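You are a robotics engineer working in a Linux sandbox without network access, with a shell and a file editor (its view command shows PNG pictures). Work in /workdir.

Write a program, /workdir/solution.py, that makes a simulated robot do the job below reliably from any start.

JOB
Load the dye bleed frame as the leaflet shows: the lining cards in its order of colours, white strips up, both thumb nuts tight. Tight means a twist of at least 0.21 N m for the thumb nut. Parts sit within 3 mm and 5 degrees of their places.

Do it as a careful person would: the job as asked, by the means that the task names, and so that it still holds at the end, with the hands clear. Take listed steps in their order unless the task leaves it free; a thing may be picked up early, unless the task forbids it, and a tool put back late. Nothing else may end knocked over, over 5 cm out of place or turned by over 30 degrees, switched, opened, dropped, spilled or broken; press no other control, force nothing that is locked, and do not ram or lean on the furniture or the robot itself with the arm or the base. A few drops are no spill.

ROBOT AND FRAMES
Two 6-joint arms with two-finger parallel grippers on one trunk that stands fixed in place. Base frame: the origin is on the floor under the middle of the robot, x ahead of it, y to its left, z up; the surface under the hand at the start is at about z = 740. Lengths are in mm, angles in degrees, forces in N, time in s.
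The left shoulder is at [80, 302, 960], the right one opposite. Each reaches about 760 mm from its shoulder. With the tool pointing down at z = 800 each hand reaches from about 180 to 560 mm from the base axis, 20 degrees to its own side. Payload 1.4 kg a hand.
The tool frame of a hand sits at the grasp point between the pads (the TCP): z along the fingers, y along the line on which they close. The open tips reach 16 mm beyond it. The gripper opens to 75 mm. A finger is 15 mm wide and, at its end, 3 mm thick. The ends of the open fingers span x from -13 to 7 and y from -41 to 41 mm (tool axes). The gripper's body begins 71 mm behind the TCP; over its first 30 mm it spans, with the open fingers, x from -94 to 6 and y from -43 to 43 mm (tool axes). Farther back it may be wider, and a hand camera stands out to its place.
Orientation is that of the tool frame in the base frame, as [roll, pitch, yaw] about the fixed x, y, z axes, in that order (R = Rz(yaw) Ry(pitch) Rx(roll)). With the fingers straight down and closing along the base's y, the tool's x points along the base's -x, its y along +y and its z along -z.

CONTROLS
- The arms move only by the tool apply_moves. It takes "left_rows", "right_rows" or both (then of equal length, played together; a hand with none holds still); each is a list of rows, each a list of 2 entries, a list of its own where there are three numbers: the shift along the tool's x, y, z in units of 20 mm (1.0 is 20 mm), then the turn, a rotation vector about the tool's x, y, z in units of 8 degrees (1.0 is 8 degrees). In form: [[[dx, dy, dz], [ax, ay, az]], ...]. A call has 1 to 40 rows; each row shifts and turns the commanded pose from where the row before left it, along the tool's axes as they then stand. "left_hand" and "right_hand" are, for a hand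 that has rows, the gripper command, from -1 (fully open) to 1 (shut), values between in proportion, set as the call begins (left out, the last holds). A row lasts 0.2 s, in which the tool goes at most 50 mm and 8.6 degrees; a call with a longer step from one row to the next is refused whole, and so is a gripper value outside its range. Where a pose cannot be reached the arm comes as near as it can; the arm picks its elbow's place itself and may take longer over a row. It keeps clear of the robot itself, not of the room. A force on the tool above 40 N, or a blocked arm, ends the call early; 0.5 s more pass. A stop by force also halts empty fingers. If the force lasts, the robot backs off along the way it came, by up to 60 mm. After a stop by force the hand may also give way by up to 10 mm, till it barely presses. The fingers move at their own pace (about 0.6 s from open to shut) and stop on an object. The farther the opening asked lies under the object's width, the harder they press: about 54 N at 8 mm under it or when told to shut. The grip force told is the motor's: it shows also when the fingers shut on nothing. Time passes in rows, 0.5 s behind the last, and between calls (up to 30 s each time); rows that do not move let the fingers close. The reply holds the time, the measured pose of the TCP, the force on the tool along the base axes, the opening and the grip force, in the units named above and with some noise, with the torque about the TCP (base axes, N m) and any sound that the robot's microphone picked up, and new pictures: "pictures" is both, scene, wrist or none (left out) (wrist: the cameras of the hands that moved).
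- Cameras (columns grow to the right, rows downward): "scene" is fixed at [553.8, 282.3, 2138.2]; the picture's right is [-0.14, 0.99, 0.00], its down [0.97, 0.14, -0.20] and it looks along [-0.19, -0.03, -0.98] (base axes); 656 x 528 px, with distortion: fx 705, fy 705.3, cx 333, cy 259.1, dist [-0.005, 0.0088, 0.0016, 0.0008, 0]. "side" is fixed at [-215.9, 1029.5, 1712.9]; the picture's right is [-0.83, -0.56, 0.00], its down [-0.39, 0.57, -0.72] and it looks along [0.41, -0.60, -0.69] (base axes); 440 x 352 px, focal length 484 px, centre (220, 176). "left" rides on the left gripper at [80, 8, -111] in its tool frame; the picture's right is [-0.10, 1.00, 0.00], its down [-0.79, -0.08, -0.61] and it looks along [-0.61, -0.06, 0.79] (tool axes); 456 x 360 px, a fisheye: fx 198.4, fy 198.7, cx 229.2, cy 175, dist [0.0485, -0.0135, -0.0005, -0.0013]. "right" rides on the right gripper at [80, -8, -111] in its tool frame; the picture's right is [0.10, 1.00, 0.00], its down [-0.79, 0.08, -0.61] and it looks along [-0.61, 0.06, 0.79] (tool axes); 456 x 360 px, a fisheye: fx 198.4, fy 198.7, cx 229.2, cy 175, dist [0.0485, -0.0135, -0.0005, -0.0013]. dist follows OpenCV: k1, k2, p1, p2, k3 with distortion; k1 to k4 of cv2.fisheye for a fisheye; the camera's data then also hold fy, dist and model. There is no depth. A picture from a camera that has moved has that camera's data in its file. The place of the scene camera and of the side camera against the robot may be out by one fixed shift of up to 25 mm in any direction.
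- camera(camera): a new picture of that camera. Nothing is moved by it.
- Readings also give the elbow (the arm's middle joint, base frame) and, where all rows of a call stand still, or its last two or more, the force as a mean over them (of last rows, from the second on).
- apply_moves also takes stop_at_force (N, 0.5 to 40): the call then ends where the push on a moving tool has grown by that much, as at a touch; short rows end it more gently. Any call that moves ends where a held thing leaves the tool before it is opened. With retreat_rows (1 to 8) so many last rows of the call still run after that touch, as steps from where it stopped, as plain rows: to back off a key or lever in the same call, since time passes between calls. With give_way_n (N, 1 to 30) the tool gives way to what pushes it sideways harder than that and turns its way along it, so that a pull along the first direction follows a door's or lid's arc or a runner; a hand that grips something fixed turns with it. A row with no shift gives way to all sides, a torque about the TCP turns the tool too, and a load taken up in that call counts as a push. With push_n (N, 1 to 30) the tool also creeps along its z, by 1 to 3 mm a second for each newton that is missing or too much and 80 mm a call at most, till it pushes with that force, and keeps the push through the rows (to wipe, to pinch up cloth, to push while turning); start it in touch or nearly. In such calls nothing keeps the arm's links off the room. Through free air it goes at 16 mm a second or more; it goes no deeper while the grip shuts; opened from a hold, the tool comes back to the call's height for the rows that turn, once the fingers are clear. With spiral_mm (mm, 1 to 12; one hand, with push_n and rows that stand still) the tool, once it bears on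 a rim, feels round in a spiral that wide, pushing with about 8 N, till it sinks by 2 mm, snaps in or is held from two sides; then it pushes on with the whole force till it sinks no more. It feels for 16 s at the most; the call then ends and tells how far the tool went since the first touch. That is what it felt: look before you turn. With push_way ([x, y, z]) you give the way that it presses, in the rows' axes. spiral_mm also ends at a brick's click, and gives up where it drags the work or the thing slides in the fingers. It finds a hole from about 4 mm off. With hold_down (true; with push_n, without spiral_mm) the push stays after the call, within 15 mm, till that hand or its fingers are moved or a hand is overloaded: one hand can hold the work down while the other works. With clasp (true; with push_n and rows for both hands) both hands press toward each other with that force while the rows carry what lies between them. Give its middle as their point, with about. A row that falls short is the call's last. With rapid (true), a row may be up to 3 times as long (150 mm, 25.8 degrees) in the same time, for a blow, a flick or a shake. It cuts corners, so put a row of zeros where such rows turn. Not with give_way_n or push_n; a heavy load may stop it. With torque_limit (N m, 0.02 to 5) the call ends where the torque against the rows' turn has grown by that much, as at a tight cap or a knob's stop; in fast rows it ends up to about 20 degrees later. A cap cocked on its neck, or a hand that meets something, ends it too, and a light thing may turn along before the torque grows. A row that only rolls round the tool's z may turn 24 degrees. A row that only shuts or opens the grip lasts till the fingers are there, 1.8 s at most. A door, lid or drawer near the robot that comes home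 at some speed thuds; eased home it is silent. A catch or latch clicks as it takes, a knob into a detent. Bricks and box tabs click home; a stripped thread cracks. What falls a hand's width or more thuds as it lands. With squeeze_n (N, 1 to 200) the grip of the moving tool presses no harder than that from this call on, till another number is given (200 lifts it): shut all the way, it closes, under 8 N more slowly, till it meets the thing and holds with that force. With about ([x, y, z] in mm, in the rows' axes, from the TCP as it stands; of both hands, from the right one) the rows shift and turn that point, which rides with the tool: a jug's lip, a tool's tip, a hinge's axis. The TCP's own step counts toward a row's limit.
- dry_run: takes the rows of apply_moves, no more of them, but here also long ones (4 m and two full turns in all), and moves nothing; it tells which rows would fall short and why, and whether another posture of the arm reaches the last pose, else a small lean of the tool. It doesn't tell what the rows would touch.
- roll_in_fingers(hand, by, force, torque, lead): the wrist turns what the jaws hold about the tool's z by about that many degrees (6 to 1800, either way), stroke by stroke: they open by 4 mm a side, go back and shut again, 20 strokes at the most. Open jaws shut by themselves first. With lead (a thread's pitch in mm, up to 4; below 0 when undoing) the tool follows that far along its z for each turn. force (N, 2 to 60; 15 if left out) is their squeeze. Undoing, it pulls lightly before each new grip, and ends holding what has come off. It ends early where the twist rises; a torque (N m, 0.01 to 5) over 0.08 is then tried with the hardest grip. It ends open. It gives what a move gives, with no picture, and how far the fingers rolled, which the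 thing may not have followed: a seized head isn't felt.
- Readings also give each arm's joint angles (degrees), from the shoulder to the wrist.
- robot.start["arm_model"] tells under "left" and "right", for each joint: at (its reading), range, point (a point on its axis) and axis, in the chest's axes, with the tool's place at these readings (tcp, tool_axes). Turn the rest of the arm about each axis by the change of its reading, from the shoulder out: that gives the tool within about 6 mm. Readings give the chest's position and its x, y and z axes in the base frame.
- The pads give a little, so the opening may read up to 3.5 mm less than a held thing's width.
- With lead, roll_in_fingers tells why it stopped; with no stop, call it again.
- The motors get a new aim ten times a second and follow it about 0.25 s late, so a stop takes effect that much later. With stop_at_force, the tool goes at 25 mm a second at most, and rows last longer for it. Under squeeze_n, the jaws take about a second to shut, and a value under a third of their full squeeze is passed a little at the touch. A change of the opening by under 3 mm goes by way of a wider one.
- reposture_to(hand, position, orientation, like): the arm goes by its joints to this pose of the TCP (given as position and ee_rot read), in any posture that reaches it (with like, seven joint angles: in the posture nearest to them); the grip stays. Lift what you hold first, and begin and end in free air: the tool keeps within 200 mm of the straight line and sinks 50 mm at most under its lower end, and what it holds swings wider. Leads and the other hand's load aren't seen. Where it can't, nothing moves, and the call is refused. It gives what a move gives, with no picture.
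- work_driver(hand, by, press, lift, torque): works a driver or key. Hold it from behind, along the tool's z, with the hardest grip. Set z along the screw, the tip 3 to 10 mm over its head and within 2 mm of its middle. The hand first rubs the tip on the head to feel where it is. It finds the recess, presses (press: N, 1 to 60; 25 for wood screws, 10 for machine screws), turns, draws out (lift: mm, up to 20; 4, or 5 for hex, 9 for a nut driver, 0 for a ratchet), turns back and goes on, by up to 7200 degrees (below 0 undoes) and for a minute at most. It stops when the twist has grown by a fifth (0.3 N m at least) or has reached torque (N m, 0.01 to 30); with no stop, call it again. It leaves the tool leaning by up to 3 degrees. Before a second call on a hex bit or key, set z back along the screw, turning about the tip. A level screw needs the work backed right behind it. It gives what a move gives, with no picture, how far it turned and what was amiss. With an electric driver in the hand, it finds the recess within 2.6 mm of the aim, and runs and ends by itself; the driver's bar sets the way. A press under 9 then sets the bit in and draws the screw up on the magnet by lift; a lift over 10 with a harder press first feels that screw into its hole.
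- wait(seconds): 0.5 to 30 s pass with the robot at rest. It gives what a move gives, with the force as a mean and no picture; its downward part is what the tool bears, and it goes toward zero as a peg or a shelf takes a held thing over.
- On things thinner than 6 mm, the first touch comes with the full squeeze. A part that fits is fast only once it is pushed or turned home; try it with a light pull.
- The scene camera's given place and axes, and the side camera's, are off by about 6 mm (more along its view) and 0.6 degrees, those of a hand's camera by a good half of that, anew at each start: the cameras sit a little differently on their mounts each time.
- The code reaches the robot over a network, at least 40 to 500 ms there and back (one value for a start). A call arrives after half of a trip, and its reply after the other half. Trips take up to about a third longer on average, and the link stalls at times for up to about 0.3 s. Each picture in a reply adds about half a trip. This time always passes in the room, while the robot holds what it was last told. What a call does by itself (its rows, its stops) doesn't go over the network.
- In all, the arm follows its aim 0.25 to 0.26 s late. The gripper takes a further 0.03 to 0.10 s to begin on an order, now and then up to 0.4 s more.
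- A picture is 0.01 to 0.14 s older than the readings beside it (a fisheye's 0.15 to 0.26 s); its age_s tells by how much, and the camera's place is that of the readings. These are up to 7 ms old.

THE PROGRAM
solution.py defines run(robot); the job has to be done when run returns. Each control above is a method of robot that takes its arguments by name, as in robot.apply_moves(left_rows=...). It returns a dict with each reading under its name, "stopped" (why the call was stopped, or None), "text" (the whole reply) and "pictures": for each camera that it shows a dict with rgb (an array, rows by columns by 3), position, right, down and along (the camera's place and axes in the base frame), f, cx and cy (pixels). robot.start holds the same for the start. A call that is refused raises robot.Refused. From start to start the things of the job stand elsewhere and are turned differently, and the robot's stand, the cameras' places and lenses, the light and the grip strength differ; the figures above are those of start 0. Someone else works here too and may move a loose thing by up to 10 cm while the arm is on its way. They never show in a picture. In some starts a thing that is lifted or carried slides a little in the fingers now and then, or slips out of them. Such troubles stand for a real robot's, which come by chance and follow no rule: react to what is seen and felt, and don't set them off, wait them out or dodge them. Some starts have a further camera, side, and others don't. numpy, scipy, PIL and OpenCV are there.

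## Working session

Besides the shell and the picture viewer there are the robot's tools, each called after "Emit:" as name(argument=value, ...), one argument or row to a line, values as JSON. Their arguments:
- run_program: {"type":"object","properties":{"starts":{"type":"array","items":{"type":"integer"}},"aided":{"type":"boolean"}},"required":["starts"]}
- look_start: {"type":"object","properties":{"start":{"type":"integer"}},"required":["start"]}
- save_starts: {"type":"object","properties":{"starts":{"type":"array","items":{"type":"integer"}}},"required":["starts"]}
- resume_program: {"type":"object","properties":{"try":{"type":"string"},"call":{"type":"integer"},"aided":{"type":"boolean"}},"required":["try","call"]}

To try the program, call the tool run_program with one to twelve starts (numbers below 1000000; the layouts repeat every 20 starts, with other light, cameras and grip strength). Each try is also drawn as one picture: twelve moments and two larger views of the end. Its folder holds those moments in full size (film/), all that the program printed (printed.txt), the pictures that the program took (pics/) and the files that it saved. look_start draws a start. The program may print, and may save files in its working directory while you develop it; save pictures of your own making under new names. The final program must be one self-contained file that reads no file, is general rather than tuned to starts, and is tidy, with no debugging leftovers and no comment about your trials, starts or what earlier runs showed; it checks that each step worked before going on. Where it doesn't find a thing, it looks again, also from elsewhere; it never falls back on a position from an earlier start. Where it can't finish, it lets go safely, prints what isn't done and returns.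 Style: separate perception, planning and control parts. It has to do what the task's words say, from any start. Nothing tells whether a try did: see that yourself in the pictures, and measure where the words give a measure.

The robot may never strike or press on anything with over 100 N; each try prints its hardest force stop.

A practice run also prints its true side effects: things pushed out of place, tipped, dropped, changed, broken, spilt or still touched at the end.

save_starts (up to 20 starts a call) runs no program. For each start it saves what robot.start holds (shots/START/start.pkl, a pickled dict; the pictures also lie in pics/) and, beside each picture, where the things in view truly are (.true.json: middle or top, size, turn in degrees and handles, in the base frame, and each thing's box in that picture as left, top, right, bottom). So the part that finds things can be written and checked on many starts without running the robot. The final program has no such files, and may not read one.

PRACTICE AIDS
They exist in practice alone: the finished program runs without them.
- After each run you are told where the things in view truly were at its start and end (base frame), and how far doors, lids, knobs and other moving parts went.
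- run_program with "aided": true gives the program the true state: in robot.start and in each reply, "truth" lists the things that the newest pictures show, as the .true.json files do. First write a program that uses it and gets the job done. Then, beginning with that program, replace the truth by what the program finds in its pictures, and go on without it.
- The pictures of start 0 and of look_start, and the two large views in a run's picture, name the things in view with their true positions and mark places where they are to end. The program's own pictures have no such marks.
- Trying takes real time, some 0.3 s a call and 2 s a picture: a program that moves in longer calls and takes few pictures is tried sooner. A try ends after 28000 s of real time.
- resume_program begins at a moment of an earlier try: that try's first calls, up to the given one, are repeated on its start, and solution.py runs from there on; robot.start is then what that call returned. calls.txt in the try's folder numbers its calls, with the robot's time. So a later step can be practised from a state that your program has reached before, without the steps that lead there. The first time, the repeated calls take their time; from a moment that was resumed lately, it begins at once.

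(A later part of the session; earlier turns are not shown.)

```bash
cd /workdir && cat src/47_world.py src/42_spotting.py
```

```text
# ======================================================================================
# Perception: what lies where on the bench, and what the leaflet says.
# ======================================================================================

BENCH_MIDDLE, BENCH_EXTENT = np.array([470.0, 0.0, BENCH]), (330, 900)
CLEAR_MATCH = 0.6


class Trouble(Exception):
    """Something is not as it should be."""


def spot_leaflet(view):
    """The leaflet's pose, from its foot: a wide filled strip with bare bench before and beside it."""
    chart = Chart(view, shift(*BENCH_MIDDLE), (400, 900), 4)
    filled, seen, found = chart.share("filled"), chart.seen.astype(np.float32), []
    for yaw in span(12, 3):
        x, y, _ = np.moveaxis(apply(turn(z=-yaw), grid(100, 280, 4)), -1, 0)
        beyond = np.abs(y) - LEAFLET.width / 2
        areas = [(x > 0) & (x < 40) & (beyond < 0), (x < 0) & (x > -20) & (beyond < 0),
                 (x > 0) & (x < 24) & (beyond > 10) & (beyond < 40)]
        strip, front, flanks = (mean_by(filled, weights) / mean_by(seen, weights).clip(0.5)
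                                for weights in ((area / area.sum()).astype(np.float32) for area in areas))
        score = (strip - front - 0.5 * flanks) * (chart.points[..., 0] > 500)
        at = np.unravel_index(score.argmax(), score.shape)
        found.append((score[at], lying(*chart.points[at][:2], yaw)))
    return max(found, key=lambda match: match[0])[1] @ turn(y=-LEAFLET_SLOPE) @ shift(x=LEAFLET_HEIGHT / 2)


def read_leaflet(view, pose):
    """The cards' colours in the order of the leaflet's pictures, or None if it cannot be read."""
    chart = Chart(view, pose, (135, 205), 2)
    colour = np.log(sample(view.rgb, chart.pixels, cv2.INTER_LINEAR) + 8.0)
    hue = (colour[..., [0, 2]] - colour[..., [1]]).astype(np.float32)
    hue -= np.median(hue[chart.seen], axis=0) if chart.seen.any() else 0
    places = {}
    for name, red, blue, _ in PALETTE:
        if name in CARDS and name not in places:
            way = unit(np.array([red, blue]))
            purity = (hue @ way - 1.5 * np.abs(hue @ [-way[1], way[0]])).clip(0) * chart.seen
            patches = cv2.blur(purity, (15, 7))
            if patches.max() < 0.05:
                return None
            places[name] = apply(inv(pose), chart.points[np.unravel_index(patches.argmax(), patches.shape)])
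    if chart.seen[len(chart.seen) // 3:-10].mean() < 0.97:
        return None
    top = max(place[0] for place in places.values())
    return sorted(places, key=lambda name: (round((top - places[name][0]) / LEAFLET_ROW), -places[name][1]))


class Thing:
    """`view` is the view in which it was spotted, if any; a part `at_home` has its place on the pin tray."""

    def __init__(self, kind, pose, view=None, at_home=False):
        self.kind, self.pose, self.view, self.at_home = kind, pose, view, at_home

    @property
    def shape(self):
        return self.kind.solids, self.pose


class World:
    """The things on the bench, and the parts that are built in, with their poses on the base."""

    def __init__(self):
        self.outline = self.leaflet = None
        self.fixtures, self.loose, self.built, self.misses = [], [], [], []

    # ---- what is known

    @property
    def base(self):
        return next((thing for thing in self.fixtures if thing.kind is BASE), None)

    @property
    def trays(self):
        return [thing for thing in self.fixtures if thing.kind is not BASE]

    def lacking(self, kind):
        """How many things of a kind are not accounted for."""
        known = [thing.kind for thing in self.fixtures + self.loose] + [built for built, _ in self.built]
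        return max(0, KIT[FALLEN_PIN if kind is PIN else kind] - sum(is_same_part(kind, other) for other in known))

    def stack(self, deck):
        return [(kind.solids, deck @ seat) for kind, seat in self.built]

    def posts(self, deck):
        """What stands up from a base with the given pose, and so may hide a part."""
        return [(SHANKS, deck)] + [(kind.solids, deck @ seat) for kind, seat in self.built if kind in (PIN, NUT)]

    def shapes(self, but=None):
        things = [thing for thing in [self.leaflet] + self.fixtures + self.loose if thing and thing is not but]
        return [thing.shape for thing in things] + (self.stack(self.base.pose) if self.built else [])

    def shapes_near(self, thing):
        return [shape for shape in self.shapes(thing) if norm((shape[1] - thing.pose)[:2, 3]) < 200]

    def lying_on(self, tray):
        return [thing for thing in self.loose if tray.kind.solids[0].covers(apply(inv(tray.pose), thing.pose[:3, 3]))]

    def tray_under(self, thing):
        return next((tray for tray in self.trays if thing in self.lying_on(tray)), None)

    def rested(self, thing, pose):
        """The pose in which a part comes to rest on what lies beneath it, from near a given one."""
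        level, half = levelled(pose), np.abs(thing.kind.solids[0].corners()[:, :2]).max(axis=0) - 3
        feet = np.array(list(itertools.product(*(np.linspace(-h, h, int(h) + 1) for h in half * (half > 3)), [0])))
        bearers = self.fixtures + [other for other in self.loose if other.kind in LAYERS and thing.kind not in LAYERS]
        shapes = [bearer.shape for bearer in bearers] + (self.stack(self.base.pose) if self.built else [])
        floor = floor_under(apply(level, feet), shapes, height_of(pose) + 20)
        plane = np.c_[np.ones(len(feet)), feet[:, :2]]
        limits = [(None, None)] + [(-0.7, 0.7) if np.ptp(along) else (0, 0) for along in feet.T[:2]]
        height, slope_x, slope_y = linprog([1, 0, 0], -plane, -floor, bounds=limits).x
        return levelled(pose, height) @ turn(*np.degrees(np.arctan([slope_y, -slope_x])))

    # ---- changes

    def move(self, thing, pose):
        """Gives a thing a new pose; a tray takes along what lies on it."""
        for rider in self.lying_on(thing) if thing in self.trays else []:
            rider.pose = pose @ inv(thing.pose) @ rider.pose
        thing.pose = pose

    def put(self, kind, pose):
        self.loose.append(Thing(FALLEN_PIN, pose @ turn(z=90)) if kind is PIN_BY_ENDS else Thing(kind, pose))

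    def misses_at(self, pose):
        return sum(norm(place - pose[:2, 3]) < 15 for place in self.misses)

    def miss(self, thing):
        """Notes that a part was not there; one at home is only given up the second time."""
        if thing in self.loose and (not thing.at_home or self.misses_at(thing.pose)):
            self.loose.remove(thing)
        self.misses.append(thing.pose[:2, 3])

    def stock(self, kind):
        """Takes all the homes of a kind of part to be filled."""
        self.loose = [thing for thing in self.loose if not (thing.at_home and thing.kind is kind)]
        self.loose += [Thing(kind, tray.pose @ home, at_home=True)
                       for tray in self.trays if tray.kind is PIN_TRAY for home in HOMES[kind]]

    # ---- finding things

    def survey(self, view):
        """Finds everything anew, as far as a picture of the whole bench shows it."""
        self.outline = Chart(view, shift(*BENCH_MIDDLE), BENCH_EXTENT, 4).bench_outline()
        self.leaflet = Thing(LEAFLET, spot_leaflet(view))
        view = view.within(np.c_[self.outline, np.full(len(self.outline), BENCH)]).without([self.leaflet.shape])
        for thing in self.fixtures:
            self.follow(view.without([other.shape for other in self.fixtures if other is not thing]), thing)
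        self.loose = [thing for thing in self.loose if thing.at_home
                      or (thing.kind in PARTS and not view.shows(view.project(thing.pose[:3, 3])))]
        self.add_from(view, KIT)

    def follow(self, view, thing):
        """Brings a fixture's pose up to date, if the view shows it well."""
        bare = Kind(thing.kind.name, thing.kind.solids[:1], thing.kind.face, thing.kind.width)
        score, pose = spot_near(view, Thing(bare, thing.pose), 130)
        if score > CLEAR_MATCH:
            self.move(thing, levelled(fit_level(view, thing.kind, pose, 4, []).pose, 0.0))
            thing.view = view

    def add_from(self, view, kinds):
        """Adds the lacking things of some kinds that a view shows on the bench or on the trays."""
        for kind in kinds:
            if self.lacking(kind) and kind in FIXTURES:
                self.fixtures += self.spot(view.without([thing.shape for thing in self.fixtures]), kind, 0.0)
                for stocked in HOMES if kind is PIN_TRAY else []:
                    self.stock(stocked)
            elif self.lacking(kind) and self.base:
                known = [thing.shape for thing in [self.base] + self.loose
                         if not (kind is FALLEN_PIN and view.earlier) or is_same_part(thing.kind, kind)]
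                known += self.stack(self.base.pose)
                for part in self.spot(view.without(known), kind, RAIL_TOP * (kind in LAYERS + [WASHER])):
                    part.pose = self.rested(part, along_sight(view, part.pose, height_of(self.rested(part, part.pose))))
                    self.loose.append(part)

    def spot(self, view, kind, height):
        """The likeliest things of a kind that lie at some height, judged by their colours and edges."""
        def allowed(points):
            eye, local = (apply(inv(self.leaflet.pose), where) for where in (view.pose[:3, 3], points.reshape(-1, 3)))
            hidden = hides(LEAFLET.solids[0], eye, local, 0.0).reshape(points.shape[:2])
            return ~hidden & (depth_within(self.outline, points) > kind.width / 2 - 25)

        count, cell, matches = self.lacking(kind), 1.5 if kind.width < 30 else 4 if kind is TRAY else 3, []
        for score, pose in spot(view, kind, BENCH_MIDDLE + height * UP, BENCH_EXTENT, cell, count + 5, allowed):
            found, score = fit_level(view, kind, pose, 4, []), score * 0.7 ** self.misses_at(pose)
            if is_likely(kind, score, found.support):
                matches.append((score * (0.2 + found.support), Thing(kind, levelled(found.pose, height), view)))
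        return [thing for _, thing in sorted(matches, key=lambda match: -match[0])[:count]]

    def add_from_frame(self, view, deck, kind):
        """Adds a lacking small part that lies loose on the base or on the top plate."""
        if not self.lacking(kind):
            return
        if kind is PIN:
            view = view.without([(grown(solids), pose) for solids, pose in self.posts(deck)])
            starts = [search(view, FALLEN_PIN.solids, deck @ shift(z=DECK) @ turn(z=yaw),
                             [span(50, 2.5), span(62, 1.5), [0], [0], [0], [0]]) for yaw in range(0, 180, 4)]
            found = max((fit_level(view, FALLEN_PIN, start, 4, []) for start in starts), key=lambda one: one.evidence)
            kind, likely = FALLEN_PIN, found.support > 0.7 and found.evidence > 12
        else:
            top = next(deck @ seat @ shift(z=built.face) for built, seat in self.built if built is TOP_PLATE)
            view = view.without([shape for shape in self.stack(deck) if height_of(shape[1]) > height_of(top) - 1])
            score, pose = spot_near(view, Thing(kind, top), 60)
            found = fit_level(view, kind, pose, 4, self.posts(deck))
            likely = is_likely(kind, score, found.support)
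        if likely:
            self.loose.append(Thing(kind, levelled(found.pose), view))

    def is_filled(self, view, deck, kind, seat):
        """Whether a part shows in its seat; a thumb nut may stand anywhere on its thread."""
        seat, leeway = deck @ seat, {PIN: 6.0, NUT: 14.0}.get(kind, 3.5)
        found = fit_seated(view, kind, seat, self.posts(deck) + [(BASE.solids, deck)] * (kind is PIN))
        miss = as_step(inv(seat) @ along_sight(view, found.pose, max(height_of(seat), height_of(found.pose))))
        sits = np.abs(miss[:2]).max() < 3.5 and miss[2] < leeway and norm(miss[3:5]) < 6
        if kind in LAYERS:
            return sits and found.support > 0.6 and card_showing(view, seat @ shift(z=kind.face)) is (
                kind if kind in CARDS.values() else None)
        return sits and found.support > {PIN: 0.55, WASHER: 0.38, NUT: 0.3}[kind] and (kind is not PIN or found.evidence > 1)

    def locate(self, view, thing, doubt, hidden_by=()):
        """The fit of a thing, sought by its edges near its pose, then by its colours within `doubt`."""
        kind, sag = thing.kind, 4.5 if thing.kind in LAYERS else 2.0
        others = [([solid for solid in solids if height_of(pose) + solid.top > height_of(thing.pose) + 1], pose)
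                  for solids, pose in self.shapes_near(thing)] + list(hidden_by)
        found = fit_level(view, kind, thing.pose, min(doubt, 10.0), others, sag)
        if doubt > 10 and found.support < 0.75 and kind.solids[0].tint:
            _, start = spot_near(view.without(hidden_by), thing, doubt)
            found = max([found] + [fit_level(view, kind, start @ turn(z=yaw), 7, others, sag)
                                   for yaw in np.arange(0, kind.period or 180, 180)], key=lambda one: one.support)
        return found if found.support > LEAST_SUPPORT else None

    def find(self, view, thing, doubt):
        """Notes where a hand sees a loose part; tells how much higher it seems than what it rests on."""
        tray = self.tray_under(thing)
        if thing.at_home:
            seen = self.locate(view, tray, doubt)
            if not seen:
                raise Trouble("the pin tray is not where it was")
            self.move(tray, levelled(seen.pose, 0.0))
        found = self.locate(view, thing, 4 if thing.at_home else doubt)
        if not found:
            self.miss(thing)
            raise Trouble(f"the {thing.kind.name} is not where it was")
        offset = (found.pose - thing.pose)[:2, 3]
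        if thing.at_home:
            thing.pose = shift(*offset) @ thing.pose
        else:
            if tray and norm(offset) < 18:
                self.move(tray, shift(*offset) @ tray.pose)
            thing.pose = self.rested(thing, found.pose)
        return height_of(found.pose) - height_of(thing.pose)

    def locate_base(self, view, doubt, hidden_by=()):
        """The base's pose as a hand sees it just now."""
        found = self.locate(view, self.base, doubt, hidden_by)
        if not found:
            raise Trouble("the base is not where it was")
        self.base.pose = levelled(found.pose, 0.0)
        return found.pose

    def sight(self, view, thing, rough):
        """The fit of a big thing in all six freedoms; `rough` while the arm's errors are unknown."""
        kind, others = thing.kind, self.shapes_near(thing)
        _, start = spot_near(view, thing, 90 if rough else 25)
        steps = [span(16, 2), span(16, 2), span(14, 7)] if rough else [span(7.5, 1.5), span(7.5, 1.5), span(4, 4)]

        def riders(pose):
            return [(solids, pose @ inv(thing.pose) @ place) for solids, place in others]

        fits = []
        for yaw in np.arange(0, kind.period, 180):
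            pose = search(view, kind.solids, start @ turn(z=yaw), steps + [[0], [0], span(4, 2)], riders(start))
            fits.append(fit(view, kind.solids, pose, [20, 20, 10, 4, 4, 10], riders(pose), radii=(5, 4, 3, 2, 1.25, 1.25)))
        found = max(fits, key=lambda one: one.support)
        return found if found.support > LEAST_SUPPORT else None


def is_likely(kind, score, support):
    """Whether a thing is there, given the match of its colours and the support of its edges."""
    return score * (0.2 + support) > 0.4 or (kind is NUT and score > 0.2 and support > 0.75)


def floor_under(points, shapes, below):
    """The height of the highest of the shapes under each point, of those that stay below some height."""
    heights = np.zeros(len(points))
    for solids, pose in shapes:
        local = apply(inv(pose), points)
        for solid in solids:
            if height_of(pose) + solid.top < below:
                heights = np.maximum(heights, solid.covers(local) * (height_of(pose) + solid.top))
    return heights


def grown(rods):
    return [Rod(rod.radius + 1.5, rod.bottom, rod.top + 1.5, *rod.centre) for rod in rods]


def along_sight(view, pose, height):
    """A pose moved along the line of sight to some height."""
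    sight = pose[:3, 3] - view.pose[:3, 3]
    return shift(*sight * (height - height_of(pose)) / sight[2]) @ pose


def spot_near(view, thing, doubt):
    """The best match of a thing's colours within `doubt` mm of its own pose: (score, pose)."""
    kind, size = thing.kind, doubt + thing.kind.solids[0].reach + 25
    (score, pose), = spot(view, kind, thing.pose[:3, 3], (size, size), min(size / 70, kind.width / 7), 1,
                          lambda points: norm(points[..., :2] - thing.pose[:2, 3], axis=-1) < doubt)
    back = yaw_of(thing.pose) - yaw_of(pose)
    return score, pose @ turn(z=back if kind.is_round else back - wrap(back, 180))


def card_showing(view, face):
    """The card whose colour shows on the upper face of the stack, if any."""
    chart = Chart(view, face, (30, 22), 2)
    shares = {card: chart.share(colour).sum() / (chart.seen.sum() + 1) for colour, card in CARDS.items()}
    card = max(shares, key=shares.get)
    return card if shares[card] > 0.3 else None


def fit_level(view, kind, pose, doubt, others, sag=0.1):
    """The fit of a lying thing whose place is known to within `doubt` mm, its height to about `sag`."""
    steps = span(doubt, max(1.0, doubt / 7))
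    yaws = span(0 if kind.is_round else 4, min(2.0, 110 / kind.solids[0].reach))
    heights = np.arange(-3, 10, 3) if sag > 3 else [0]
    start = search(view, kind.solids, pose, [steps, steps, heights, [0], [0], yaws], others)
    tilt = 0.5 if tilt_of(pose) < 2 else 3.0
    return fit(view, kind.solids, start, [6, 6, sag, tilt, tilt, 0.01 if kind.is_round else 4], others)


def fit_seated(view, kind, seat, others):
    """The fit of a part at or somewhat above its seat."""
    start = search(view, kind.solids, seat, [span(1), span(1), np.arange(-2, 16, 0.5), [0], [0], [0]], others)
    return fit(view, kind.solids, start, [1, 1, 3, 2, 2, 0.01 if kind.is_round else 1.5], others)


def fit_held(view, kind, pose, others):
    """Two fits of a part in the fingers: where it was, and where it has slid or swung to (or None)."""
    pivot, spin = min(kind.face, HANDLING[kind].tips + 5) * UP, 0.01 if kind.is_round else 1.0
    steady = fit(view, kind.solids, pose, [1.0, 0.5, 0.4 if kind is PIN else 1.0, 1.2, 1.3, spin], others, pivot=pivot)
    best, best_evidence = None, steady.evidence + 2
    if kind is PIN:
        starts, spread, penalty = [pose @ shift(z=z) for z in np.arange(-16, 6, 1.5)], [0.3, 0.5, 1, 1.2, 0.3, spin], 0.25
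    else:
        ranges = [[span(2.4, 0.6), [0], np.arange(-7, 2.1), [0], span(10, 1), [0]]]
        ranges += [[span(9, 1.5), span(1.5, 1.5), span(7.5, 1.5), [0], span(30, 2), [0]]] * int(steady.support < 0.7)
        starts = [search(view, kind.solids, steady.pose, steps, others, pivot) for steps in ranges]
        spread, penalty = [1.0, 0.5, 1.0, 1.2, 2.0, spin], 0.6
    for start in starts:
        found = fit(view, kind.solids, start, spread, others, radii=(2, 1.25, 1.25), pivot=pivot)
        step = as_step(inv(steady.pose) @ found.pose, pivot)
        evidence = found.evidence - penalty * norm(step[:3]) - 0.25 * abs(step[4])
        if evidence > best_evidence and found.support > LEAST_SUPPORT:
            best, best_evidence = found, evidence
    return steady, best
# ======================================================================================
# Perception: spotting things by their colours, in a picture redrawn as seen from above.
# ======================================================================================

# Each tint as log(red / green), log(blue / green) and log(brightness / the bench's).
PALETTE = [("bench", -0.75, 0.28, 0.0), ("bench", -0.42, 0.20, 0.2), ("bench", -0.85, 0.30, -0.4),
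           ("tan", 0.02, -0.16, 0.25), ("tan", 0.04, -0.20, -0.1), ("tan", 0.05, -0.22, -0.4), ("tan", 0.28, -0.17, -0.4),
           ("pale", -0.03, -0.03, 0.45), ("pale", -0.06, 0.01, 0.0),
           ("dark", -0.05, 0.03, -0.8), ("dark", -0.45, 0.22, -0.8),
           ("yellow", 0.15, -0.58, 0.0), ("yellow", 0.12, -0.45, -0.5), ("yellow", 0.02, -0.33, 0.5),
           ("red", 0.62, 0.02, -0.55), ("green", -0.52, -0.36, -0.55), ("purple", 0.24, 0.48, -0.75)]
TINTS = sorted({entry[0] for entry in PALETTE})
MIXTURES = {"filled": set(TINTS) - {"bench"}, "plain": {"pale", "tan"}, "bright": {"pale", "tan", "yellow"},
            "steel": {"pale", "dark"}}
SHADING = {"pale": 0.6, "dark": -0.6}


def tint_shares(view):
    """For each tint and mixture, a one in the pixels whose colour is nearest to it, and as "shade"
    the logarithm of the brightness. Steel mirrors what is around it, so it is better told by
    what has changed since an earlier picture."""
    red, green, blue = np.moveaxis(cv2.GaussianBlur(view.rgb.astype(np.float32), (0, 0), 0.6) + 4, -1, 0)
    colour = np.log(np.dstack([red / green, blue / green, 0.3 * red + 0.59 * green + 0.11 * blue]))
    bench = colour[(blue > 1.5 * red) & (green > 1.2 * red) & (blue > 70)]
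    _, cast, brightness = np.median(bench, axis=0) - PALETTE[0][1:] if len(bench) > 500 else (0, 0, np.log(140))
    colour -= np.float32([0, np.clip(cast, -0.06, 0.06), brightness])
    nearest = np.argmin([norm((colour - entry[1:]) * [1, 1, 0.4], axis=2) for entry in PALETTE], axis=0)
    labels = np.array([TINTS.index(entry[0]) for entry in PALETTE])[nearest]
    shares = {tint: (labels == index).astype(np.float32) for index, tint in enumerate(TINTS)}
    mixtures = {name: sum(shares[tint] for tint in tints) for name, tints in MIXTURES.items()}
    if view.earlier:
        now, then = (np.log(cv2.GaussianBlur(picture["rgb"].astype(np.float32), (0, 0), 0.6) + 20)
                     for picture in (view.picture, view.earlier))
        mixtures["steel"] = (4 * norm(now - then - np.median(now - then, axis=(0, 1)), axis=2) - 0.4).clip(0, 1)
    return {**shares, **mixtures, "not steel": 1 - mixtures["steel"], "shade": colour[..., 2]}


class Chart:
    """A view's tints on a square grid that lies in the x-y plane of a pose."""

    def __init__(self, view, pose, half_size, cell):
        self.view, self.cell = view, cell
        self.points = apply(pose, grid(*half_size, cell))
        self.pixels = view.project(self.points)
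        self.seen = view.shows(self.pixels)

    def share(self, tint):
        return sample(self.view.tints[tint], self.pixels, cv2.INTER_LINEAR) * self.seen

    def bench_outline(self):
        """The corners of the convex hull of what shows of the bench."""
        bare = cv2.morphologyEx((self.share("bench") > 0.5).astype(np.uint8), cv2.MORPH_OPEN, np.ones((7, 7)))
        return cv2.convexHull(self.points[bare > 0, :2].astype(np.float32))[:, 0]


def grid(half_x, half_y, cell):
    x, y = span(half_x, cell), span(half_y, cell)
    return np.dstack(np.meshgrid(x, y, indexing="ij") + (np.zeros((len(x), len(y))),))


def depth_within(corners, points):
    """How far points lie inside a convex outline."""
    along = unit(np.roll(corners, -1, axis=0) - corners)
    inward = np.c_[-along[:, 1], along[:, 0]]
    return (points[..., :2] @ inward.T - (corners * inward).sum(axis=1)).min(axis=-1)


def stencils(solids, yaw, cell):
    """Weights for the mean over each tint of a thing, and for the mean over a band around it."""
    radius = max(solid.reach for solid in solids) + 5 * cell + 4
    points = apply(turn(z=-yaw), grid(radius, radius, cell))
    painted = np.full(points.shape[:2], "", object)
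    for solid in solids:
        if solid.tint:
            painted[solid.covers(points)] = solid.tint
    distance = cv2.distanceTransform((painted == "").astype(np.uint8), cv2.DIST_L2, 3) * cell
    areas = {tint: painted == tint for tint in set(painted.ravel()) - {""}}
    areas["around"] = (distance > 1.5 * cell) & (distance < 3 * cell + 4)
    return {name: (area / area.sum()).astype(np.float32) for name, area in areas.items()}


def spot(view, kind, centre, half_size, cell, count=1, allowed=None):
    """The best matches of a kind of thing that lies at the height of `centre`: (score, pose)."""
    chart, body = Chart(view, shift(*centre[:2], centre[2] + kind.face), half_size, cell), kind.solids[0]
    shares = {solid.tint: chart.share(solid.tint) for solid in kind.solids if solid.tint}
    shade = chart.share("shade").clip(-1.0, 0.6)
    best, best_yaw = np.zeros(shade.shape), np.zeros(shade.shape)
    for yaw in [0.0] if kind.is_round else np.arange(0.0, kind.period, 4.0):
        weights = stencils(kind.solids, yaw, cell)
        around = weights.pop("around")
        score = mean_by(shares[body.tint] + SHADING.get(body.tint, 0.0) * shade, weights.pop(body.tint) - around)
        for tint, inside in weights.items():
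            score *= 0.3 + 0.7 * np.sqrt(mean_by(shares[tint], inside).clip(0))
        best_yaw[score > best] = yaw
        best = np.maximum(best, score)
    if allowed is not None:
        best *= allowed(chart.points)
    found = []
    for _ in range(count):
        at = np.unravel_index(best.argmax(), best.shape)
        found.append((best[at], lying(*chart.points[at][:2], best_yaw[at], centre[2] - BENCH)))
        best[norm(chart.points - chart.points[at], axis=2) < max(0.9 * kind.width, body.reach)] = 0
    return found


def mean_by(image, weights):
    return cv2.filter2D(image, -1, weights, borderType=cv2.BORDER_CONSTANT)
```

```bash
cd /workdir && cat src/50_planning.py
```

```text
# ======================================================================================
# Planning: grips, placements, viewpoints and routes that are within reach and clear of things.
# Options are compared by their cost; an option that cannot be done costs infinitely much.
# ======================================================================================

LEAST_MARGIN, LEAST_GAP, ROUTE_GAP = 1.5, 1.0, 15.0
FINGERTIP = 15.7
LEAN_COSTS = {lean: (abs(lean - 14) / 22) ** 3 for lean in range(-10, 41, 5)}
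PARKED = np.array([-85.0, -5.0, 100.0, 75.0, 90.0, 0.0])
SURROUNDINGS = [([Block(1500, 4000, BENCH - 30, BENCH, x=950), Block(256, 874, 783, 848, x=51)]
                 + [Rod(45, 848, 1020, SHOULDER[0], sign * SHOULDER[1]) for sign in (1, -1)], np.eye(4))]


class Handling:
    """How a kind of part is gripped: the fingertips' height over its underside, the most that it may
    be tilted sideways while it is put in, the squeeze, and the choice of leans and of places along it."""

    def __init__(self, tips, most_tilt=0.0, squeeze=200.0, leans=None, offsets=(0.0,)):
        self.tips, self.most_tilt, self.squeeze = tips, most_tilt, squeeze
        self.leans, self.offsets = leans or LEAN_COSTS, offsets


HANDLING = {PIN: Handling(39.0), PLATE: Handling(-1.5, 10.0), TOP_PLATE: Handling(0.0, 8.0), WASHER: Handling(-2.5),
            NUT: Handling(6.5), RAIL: Handling(2.0), PIN_BY_ENDS: Handling(0.5),
            FALLEN_PIN: Handling(0.5, leans={-36: 1.5, -15: 1, 0: 0.3, 15: 0, 30: 0.3, 38: 1, 43: 0},
                                 offsets=(-18.0, 0.0, 18.0)),
            **{card: Handling(-3.0, 10.0, squeeze=8.0) for card in CARDS.values()}}


class Gate:
    """A height at which a part's underside passes into something, and its corners that must pass."""

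    def __init__(self, height, along=0.0, across=0.0):
        self.height, self.across = height, across
        self.corners = np.array([(x, y, 0.0) for x in (along, -along) for y in (across, -across)])


class Slot:
    """A part's seat on the base, and the gates on its way there."""

    def __init__(self, kind, place, height, gates):
        self.kind, self.seat, self.gates = kind, shift(*place, height), gates


def assembly(colours):
    """The slots in the order in which the leaflet fills them."""
    slots, height = [Slot(PIN, hole, HOLE_FLOOR, [Gate(DECK)]) for hole in HOLES], DECK
    between_studs, between_pins = Gate(STUD_TOP, STUDS[0][0]), Gate(PIN_TOP, HOLES[0][0], PLATE.width / 2)
    for kind in [layer for colour in colours for layer in (PLATE, CARDS[colour])] + [PLATE]:
        slots.append(Slot(kind, (0, 0), height, [between_studs, between_pins]))
        height += kind.face
    slots.append(Slot(TOP_PLATE, (0, 0), height, [between_studs]))
    for kind, beneath in ((WASHER, TOP_PLATE), (NUT, WASHER)):
        height += beneath.face
        slots += [Slot(kind, stud, height, [Gate(STUD_TOP)]) for stud in STUDS]
    return slots


@functools.lru_cache
def hand_spheres(opening):
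    """The hand as rows (x, y, z, radius) in the tool frame."""
    levels = [-71.0, -49.0, -30.0, -15.6, -7.0, 12.8, FINGERTIP]
    back, front, thick = [-94, -68.6, -42.7, -29.4, -21.5, -5.3, -4.6], [9, 9, 8.7, 8.5, 8.2, 7.5, 5.8], [25, 20, 12, 6.3, 5.4, 3, 3]
    finger = []
    for z in np.r_[FINGERTIP:-40:-3.5, -45:-71:-6]:
        xs, ys = (np.linspace(start, end, int((end - start) / (4 if z > -40 else 8)) + 2) for start, end in (
            (np.interp(z, levels, back), np.interp(z, levels, front)), (0.0, np.interp(z, levels, thick))))
        finger += [(x, opening / 2 + y, z, 0) for x in xs for y in ys if x in xs[[0, -1]] or y in ys[[0, -1]]]
    body = [(x, y, -85, 14) for x in range(-84, 0, 16) for y in span(32, 16)]
    wrist = [(WRIST_IN_TOOL[0], 0, z, 38) for z in range(-120, -260, -25)]
    camera = [(x, 0, -122, 14) for x in range(0, 70, 14)] + [(86, 0, -116, 22)]
    return np.vstack([finger, np.multiply(finger, [1, -1, 1, 1]), body, wrist, camera])


def part_spheres(kind):
    body = kind.solids[0]
    if kind.is_round:
        return np.array([(0, 0, z, body.radius) for z in np.linspace(min(body.radius, kind.face / 2), kind.face, 8)])
    return (grid(*body.high[:2], 7.0).reshape(-1, 3) + body.top / 2 * UP)[:, [0, 1, 2, 2]]


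def moved_spheres(pose, spheres):
    return np.c_[apply(pose, spheres[:, :3]), spheres[:, 3]]


def fingertips(opening):
    return np.array([(x, sign * (opening / 2 + 1.5), FINGERTIP) for x in (5.8, -4.6) for sign in (1, -1)])


def opening_for(kind):
    return min(FULL_OPENING, kind.width + 15)


class Obstacles:
    """The solids of some shapes and of the robot's surroundings, in the base frame."""

    def __init__(self, shapes):
        solids = [(solid, pose) for group, pose in SURROUNDINGS + shapes for solid in group if solid.planes is not None]
        corners = [apply(pose, solid.corners()) for solid, pose in solids]
        self.low, self.high = np.array([c.min(axis=0) for c in corners]), np.array([c.max(axis=0) for c in corners])
        self.planes = [(solid.planes * [1, 1, 1, -1]) @ inv(pose) for solid, pose in solids]

    def gap(self, spheres, pose, above=-np.inf, enough=25.0):
        """The least distance from the spheres to the solids that reach above some height."""
        points, radii = apply(pose, spheres[:, :3]).T.copy(), spheres[:, 3]
        low, high = (points - radii).min(axis=1) - enough, (points + radii).max(axis=1) + enough
        near = np.all((self.low < high) & (self.high > low), axis=1) & (self.high[:, 2] > above)
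        return min([enough] + [((self.planes[index][:, :3] @ points + self.planes[index][:, 3:]).max(axis=0) - radii).min()
                               for index in np.flatnonzero(near)])


def strain(arm, poses):
    """The cost of working near the ends of the arm's reach."""
    margin = min(joint_margin(arm.calibration.joints(pose)) for pose in poses)
    return 4 / margin if margin > LEAST_MARGIN else np.inf


def tightness(obstacles, tool, openings, doubt=0.0):
    """The cost of bringing the hand near to things, other than those beneath its fingertips."""
    level = apply(tool, fingertips(openings[0]))[:, 2].min() + 0.6
    gap = min(obstacles.gap(hand_spheres(opening), tool, level) for opening in openings) - doubt
    return 5 / gap if gap > LEAST_GAP else np.inf


def cheapest(options, further, patience=np.inf):
    """The best of (cost, option) pairs; `further` gives an option's remaining cost and its plan."""
    best = np.inf, None
    for cost, option in sorted(options, key=lambda pair: pair[0]):
        if cost >= best[0] or patience <= 0:
            break
        more, plan = further(*option)
        patience -= more < np.inf
        if cost + more < best[0]:
            best = cost + more, plan
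    return best


def yaws_for(kind):
    return np.arange(0.0, 360.0, kind.period or 15.0)


def grip_on(kind, lean, offset=0.0, side=0.0):
    """The tool's pose in the frame of a part that it grips."""
    attitude = pointing(0, lean, side)
    tips = apply(attitude, fingertips(kind.width))[:, 2]
    middle = apply(attitude, [1 + 0.07 * lean, 0, FINGERTIP - 3])
    return shift(offset - middle[0], -middle[1], HANDLING[kind].tips - max(tips[::2].min(), tips[1::2].min())) @ attitude


class Grasp:
    """A way to pick a thing up: the turn of its frame, and the tool's pose in the turned frame."""

    def __init__(self, yaw, grip):
        self.yaw, self.grip = yaw, grip

    def tool(self, thing, world):
        """The tool's pose, and by how much it had to be raised to keep the fingertips off the floor."""
        tool = thing.pose @ turn(z=self.yaw) @ self.grip
        tips, floor = self.footing(tool, thing, world)
        rise = max(0.0, np.max(BENCH + floor - tips[:, 2] - np.repeat([0.0, 2.5], 4)))
        return shift(z=rise) @ tool, rise

    @staticmethod
    def footing(tool, thing, world):
        """The fingertips, shut and open, and the height of the floor beneath them."""
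        tips = apply(tool, np.vstack([fingertips(thing.kind.width), fingertips(opening_for(thing.kind))]))
        return tips, floor_under(tips, world.shapes_near(thing), height_of(thing.pose) + 2)


@functools.lru_cache
def grips_for(kind, plain):
    """Rows (cost, grip, the part's pose in the tool frame if the grip had no sideways tilt)."""
    leans, offsets, sides = HANDLING[kind].leans, HANDLING[kind].offsets, [0.0]
    if kind in LAYERS and not plain:
        offsets, sides = span(8, 8), span(12, 2)
    return [(leans[lean] + abs(offset) / 30 + abs(side) / 8 + (side / 7) ** 2,
             grip_on(kind, lean, offset, side), inv(grip_on(kind, lean, offset)))
            for lean, offset, side in itertools.product(leans, offsets, sides)]


def remembered(cost):
    """A function of a pose that is worked out once for each pose."""
    known = functools.lru_cache(None)(lambda numbers: cost(np.reshape(numbers, (4, 4))))
    return lambda pose: known(tuple(pose.ravel()))


def plan_grasp(arm, thing, world, onward=lambda held: 0.0, plain=False, obstacles=None):
    """The best grasp, given the `onward` cost of a part's pose in the tool frame: (cost, grasp)."""
    kind, obstacles = thing.kind, obstacles or Obstacles(world.shapes(but=thing))

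    def further(grasp):
        tool = thing.pose @ turn(z=grasp.yaw) @ grasp.grip
        cost = strain(arm, [tool, shift(z=22) @ tool])
        if cost < np.inf:
            tool, rise = grasp.tool(thing, world)
            overlap = kind.face - HANDLING[kind].tips - rise
            cost += 3 / overlap if overlap > 2.2 else np.inf
            cost += 3 * (rise > 0 and np.ptp(grasp.footing(tool, thing, world)[1]) > 1)
            cost += tightness(obstacles, tool, [kind.width, opening_for(kind)])
        return cost, grasp

    return cheapest([(cost + onward(held), (Grasp(yaw, grip),)) for cost, grip, held in grips_for(kind, plain)
                     for yaw in yaws_for(kind)], further)


class Placement:
    """A way to put a held part in: its attitude on the seat, and the height of its release."""

    def __init__(self, attitude, drop):
        self.attitude, self.drop = attitude, drop


def plan_placement(arm, kind, held, seat, rise, obstacles, most=0.0):
    """The best placement of a part that comes down from `rise` mm above, tilted by so much at most."""
    options = []
    lowest = np.vstack([apply(inv(held), fingertips(kind.width))] + [solid.corners() for solid in kind.solids])
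    for yaw, side in itertools.product(yaws_for(kind), span(most, 2)):
        attitude = turn(z=yaw) @ turn(x=side)
        tool, drop = seat @ attitude @ inv(held), 0.5 - apply(attitude, lowest)[:, 2].min()
        cost = abs(side) / (most + 1) * 3 + strain(arm, [shift(z=drop) @ tool, shift(z=rise + drop) @ tool])
        options.append((cost, (attitude, tool, drop)))

    def further(attitude, tool, least):
        return cheapest([(0.15 * extra, (least + extra,)) for extra in (0, 2, 4, 6, 8, 11)], lambda drop: (
            tightness(obstacles, shift(z=drop) @ tool, [kind.width + 8]), Placement(attitude, drop)))

    return cheapest(options, further)


def plan_filling(arm, slot, held, world, obstacles):
    seat = world.base.pose @ slot.seat
    return plan_placement(arm, slot.kind, held, seat, slot.gates[0].height + 6 - height_of(seat),
                          obstacles, HANDLING[slot.kind].most_tilt)


def filling_cost(arm, slot, kind, world):
    """The cost of filling a slot with a kind of part, as a function of its pose in the tool frame."""
    obstacles = Obstacles(world.shapes())

    def cost(held):
        if kind is FALLEN_PIN and abs(inv(held)[0, 3]) < 10:
            return np.inf
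        return plan_filling(arm, slot, stood_up(held) if kind is FALLEN_PIN else held, world, obstacles)[0]

    return remembered(cost)


def distance_from(arm, pose):
    return norm(pose[:2, 3] - mirrored(arm.side, shift(*SHOULDER))[:2, 3])


def resting_places(kind, world, carrier, taker, onward, count=25):
    """Free places on the bench or on rails from which `taker` can go on with a part: (cost, (seat,))."""
    obstacles, body = Obstacles(world.shapes()), part_spheres(kind)
    spots = [(shift(*point), np.arange(0.0, 180.0, 180.0 if kind.is_round else 22.5), 1.0)
             for point in (BENCH_MIDDLE + grid(*BENCH_EXTENT, 20.0)).reshape(-1, 3)
             if depth_within(world.outline, point) > kind.solids[0].reach + 12]
    spots += [(tray.pose @ shift(along, row, RAIL_TOP), [0.0], 0.0) for tray in world.trays for row in TRAY_ROWS
              for along in span(92 - kind.solids[0].reach, 20) if tray.kind is TRAY and kind in LAYERS]
    options, places = [], []
    for spot_pose, yaws, cost in spots:
        far = np.array([distance_from(arm, spot_pose) for arm in (carrier, taker)])
        if far.max() < 630 and obstacles.gap(body[:1] * 0 + [0, 0, 2, kind.width / 2], spot_pose, spot_pose[2, 3] + 1) > 8:
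            options += [(cost + np.sum(((far - 360) / 170) ** 4), spot_pose @ turn(z=yaw)) for yaw in yaws]
    for cost, seat in sorted(options, key=lambda option: option[0]):
        room = obstacles.gap(body, seat, seat[2, 3] + 1)
        if room > 8 and len(places) < count:
            cost += 12 / room + plan_grasp(taker, Thing(kind, seat), world, onward, True, obstacles)[0]
            places += [(cost, (seat,))] * bool(cost < np.inf)
    return places


def plan_rest(arm, kind, held, places, obstacles):
    """Where and how to put a held part down: (cost, (seat, placement))."""
    def further(seat):
        cost, placement = plan_placement(arm, kind, held, seat, 15, obstacles)
        return cost, (seat, placement)

    return cheapest(places, further, patience=6)


class Relay:
    """A way to take a part to one of some places, gripped as a `kind` whose frame is `turned`."""

    def __init__(self, carrier, thing, world, places, kind, turned):
        self.carrier, self.kind, self.pose = carrier, kind, thing.pose @ turned
        self.places = [(cost, (seat @ turned,)) for cost, (seat,) in places]
        obstacles = Obstacles(world.shapes(but=thing))
        self.onward = remembered(lambda held: plan_rest(carrier, kind, held, self.places, obstacles)[0] / 2)
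        self.cost = plan_grasp(carrier, Thing(kind, self.pose), world, self.onward, obstacles=obstacles)[0]


def plan_relay(carriers, taker, thing, world, onward):
    """The best way to take a part to where `taker` can pick it up well, or None."""
    ways = [(thing.kind, np.eye(4))] + [(PIN_BY_ENDS, turn(z=90))] * (thing.kind is FALLEN_PIN)
    relays = []
    for carrier in carriers:
        places = resting_places(thing.kind, world, carrier, taker, onward)
        relays += [Relay(carrier, thing, world, places, *way) for way in ways]
    best = min(relays, key=lambda relay: relay.cost)
    return best if best.cost < np.inf else None


def ways_nearer(arm, thing):
    """Shifts that bring a thing nearer to an arm, the best first."""
    inward = np.r_[unit(mirrored(arm.side, shift(*SHOULDER))[:2, 3] - thing.pose[:2, 3]), 0]
    return [apply(turn(z=angle), length * inward) for length in (70, 50) for angle in (0, 15, -15, 30, -30, 45, -45)]


def plan_slide(arm, tray, ways, world):
    """How to slide a tray by the first of some shifts that has room: (rail, grasp, shift), or None."""
    riders = [tray] + world.lying_on(tray)
    others = Obstacles([shape for shape in world.shapes() if not any(shape[1] is rider.pose for rider in riders)])
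    rim = np.insert(tray.kind.solids[0].outline(1000 * UP)[::4, :3], 3, 0, axis=1)
    free = [way for way in ways
            if all(others.gap(rim, shift(*share * way) @ tray.pose, BENCH + 1) > 5 for share in (0.35, 0.7, 1.0))]
    obstacles = Obstacles(world.shapes(but=tray))

    def further(rail):
        cost, grasp = plan_grasp(arm, rail, world, plain=True, obstacles=obstacles)
        if grasp:
            cost += strain(arm, [shift(*free[0]) @ grasp.tool(rail, world)[0]])
        return cost, (rail, grasp, free[0])

    rails = [(np.hypot(along, across / 3) / 40, (Thing(RAIL, tray.pose @ shift(along, across, TRAY_FLOOR)),))
             for along in span(75, 25) for across in RAILS]
    return cheapest(rails, further)[1] if free else None


def viewpoint(arm, target, yaw, lean, distance, obstacles):
    """Joint angles for a look at a point, tipped outward as far as reach requires; or None."""
    outward = target[:2] - mirrored(arm.side, shift(*SHOULDER))[:2, 3]
    facing = shift(*target) @ turn(z=np.degrees(np.arctan2(outward[1], outward[0])))
    for tip in range(0, 55, 5):
        tool = facing @ turn(y=-tip) @ pointing(yaw, lean) @ shift(-10, 0, -distance)
        joints = arm.calibration.joints(tool)
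        if joint_margin(joints) > 2 * LEAST_MARGIN and obstacles.gap(hand_spheres(FULL_OPENING), tool) > 20:
            return joints
    return None


def raised(arm, joints, rise):
    """Joint angles that lift the tool: straight up if it reaches there, else by the shoulder."""
    tool = arm.calibration.tool(joints)
    upright = arm.calibration.joints(shift(z=rise) @ tool)
    if joint_margin(upright) > min(LEAST_MARGIN, joint_margin(joints)) - 1e-3:
        return upright
    return joints + np.eye(6)[1] * rise / joint_effects(arm.side, joints, tool[:3, 3])[2, 1]


def plan_route(arm, goal, spheres, obstacles):
    """Joint angles, one for each row, that lead to the goal at the lowest level that is clear."""
    ends = [arm.joints, goal]
    tools = [arm.calibration.tool(joints) for joints in ends]
    heights = [np.min(apply(tool, spheres[:, :3])[:, 2] - spheres[:, 3]) - BENCH for tool in tools]
    gaps = np.array([obstacles.gap(spheres, tool) for tool in tools])
    best_slack, best = -np.inf, None
    for level in (0, 40, 65, 90, 115, 145, 190, 250):
        first, last = (raised(arm, joints, max(0.0, level - height)) for joints, height in zip(ends, heights))
        path, slack = [], np.inf
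        for start, end in ((ends[0], first), (first, last), (last, goal)):
            length = norm((arm.calibration.tool(end) - arm.calibration.tool(start))[:3, 3])
            path += list(np.linspace(start, end, int(np.ceil(max(length / 28, np.abs(end - start).max() / 5.5) - 0.01)) + 1)[1:])
        for joints in path[:-1]:
            tool = arm.calibration.tool(joints)
            wanted = np.min(gaps - 1.5 + 0.15 * norm([(tool - end)[:3, 3] for end in tools], axis=1))
            slack = min(slack, obstacles.gap(spheres, tool) - min(ROUTE_GAP, wanted))
            if slack < best_slack:
                break
        if slack > best_slack:
            best_slack, best = slack, path or [goal]
        if slack >= 0:
            break
    return best


def plan_stroke(arm, nut, world):
    """The best stroke about a nut with a given pose: (cost, (grip, first turn, last turn))."""
    obstacles, strokes = Obstacles([world.leaflet.shape]), []
    for cost, grip, _ in grips_for(NUT, True):
        tools = [nut @ turn(z=yaw) @ grip for yaw in range(0, 360, 5)]
        costs = 2 * [strain(arm, [tool, shift(z=25) @ tool]) + tightness(obstacles, tool, [opening_for(NUT)], 5)
                     for tool in tools]
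        strokes += [(cost + 60 / length + max(costs[last:last + length + 1]), (grip, 5.0 * (last + length), 5.0 * last))
                    for length in range(8, 41, 4) for last in range(len(tools))]
    return min(strokes, key=lambda stroke: stroke[0])
```

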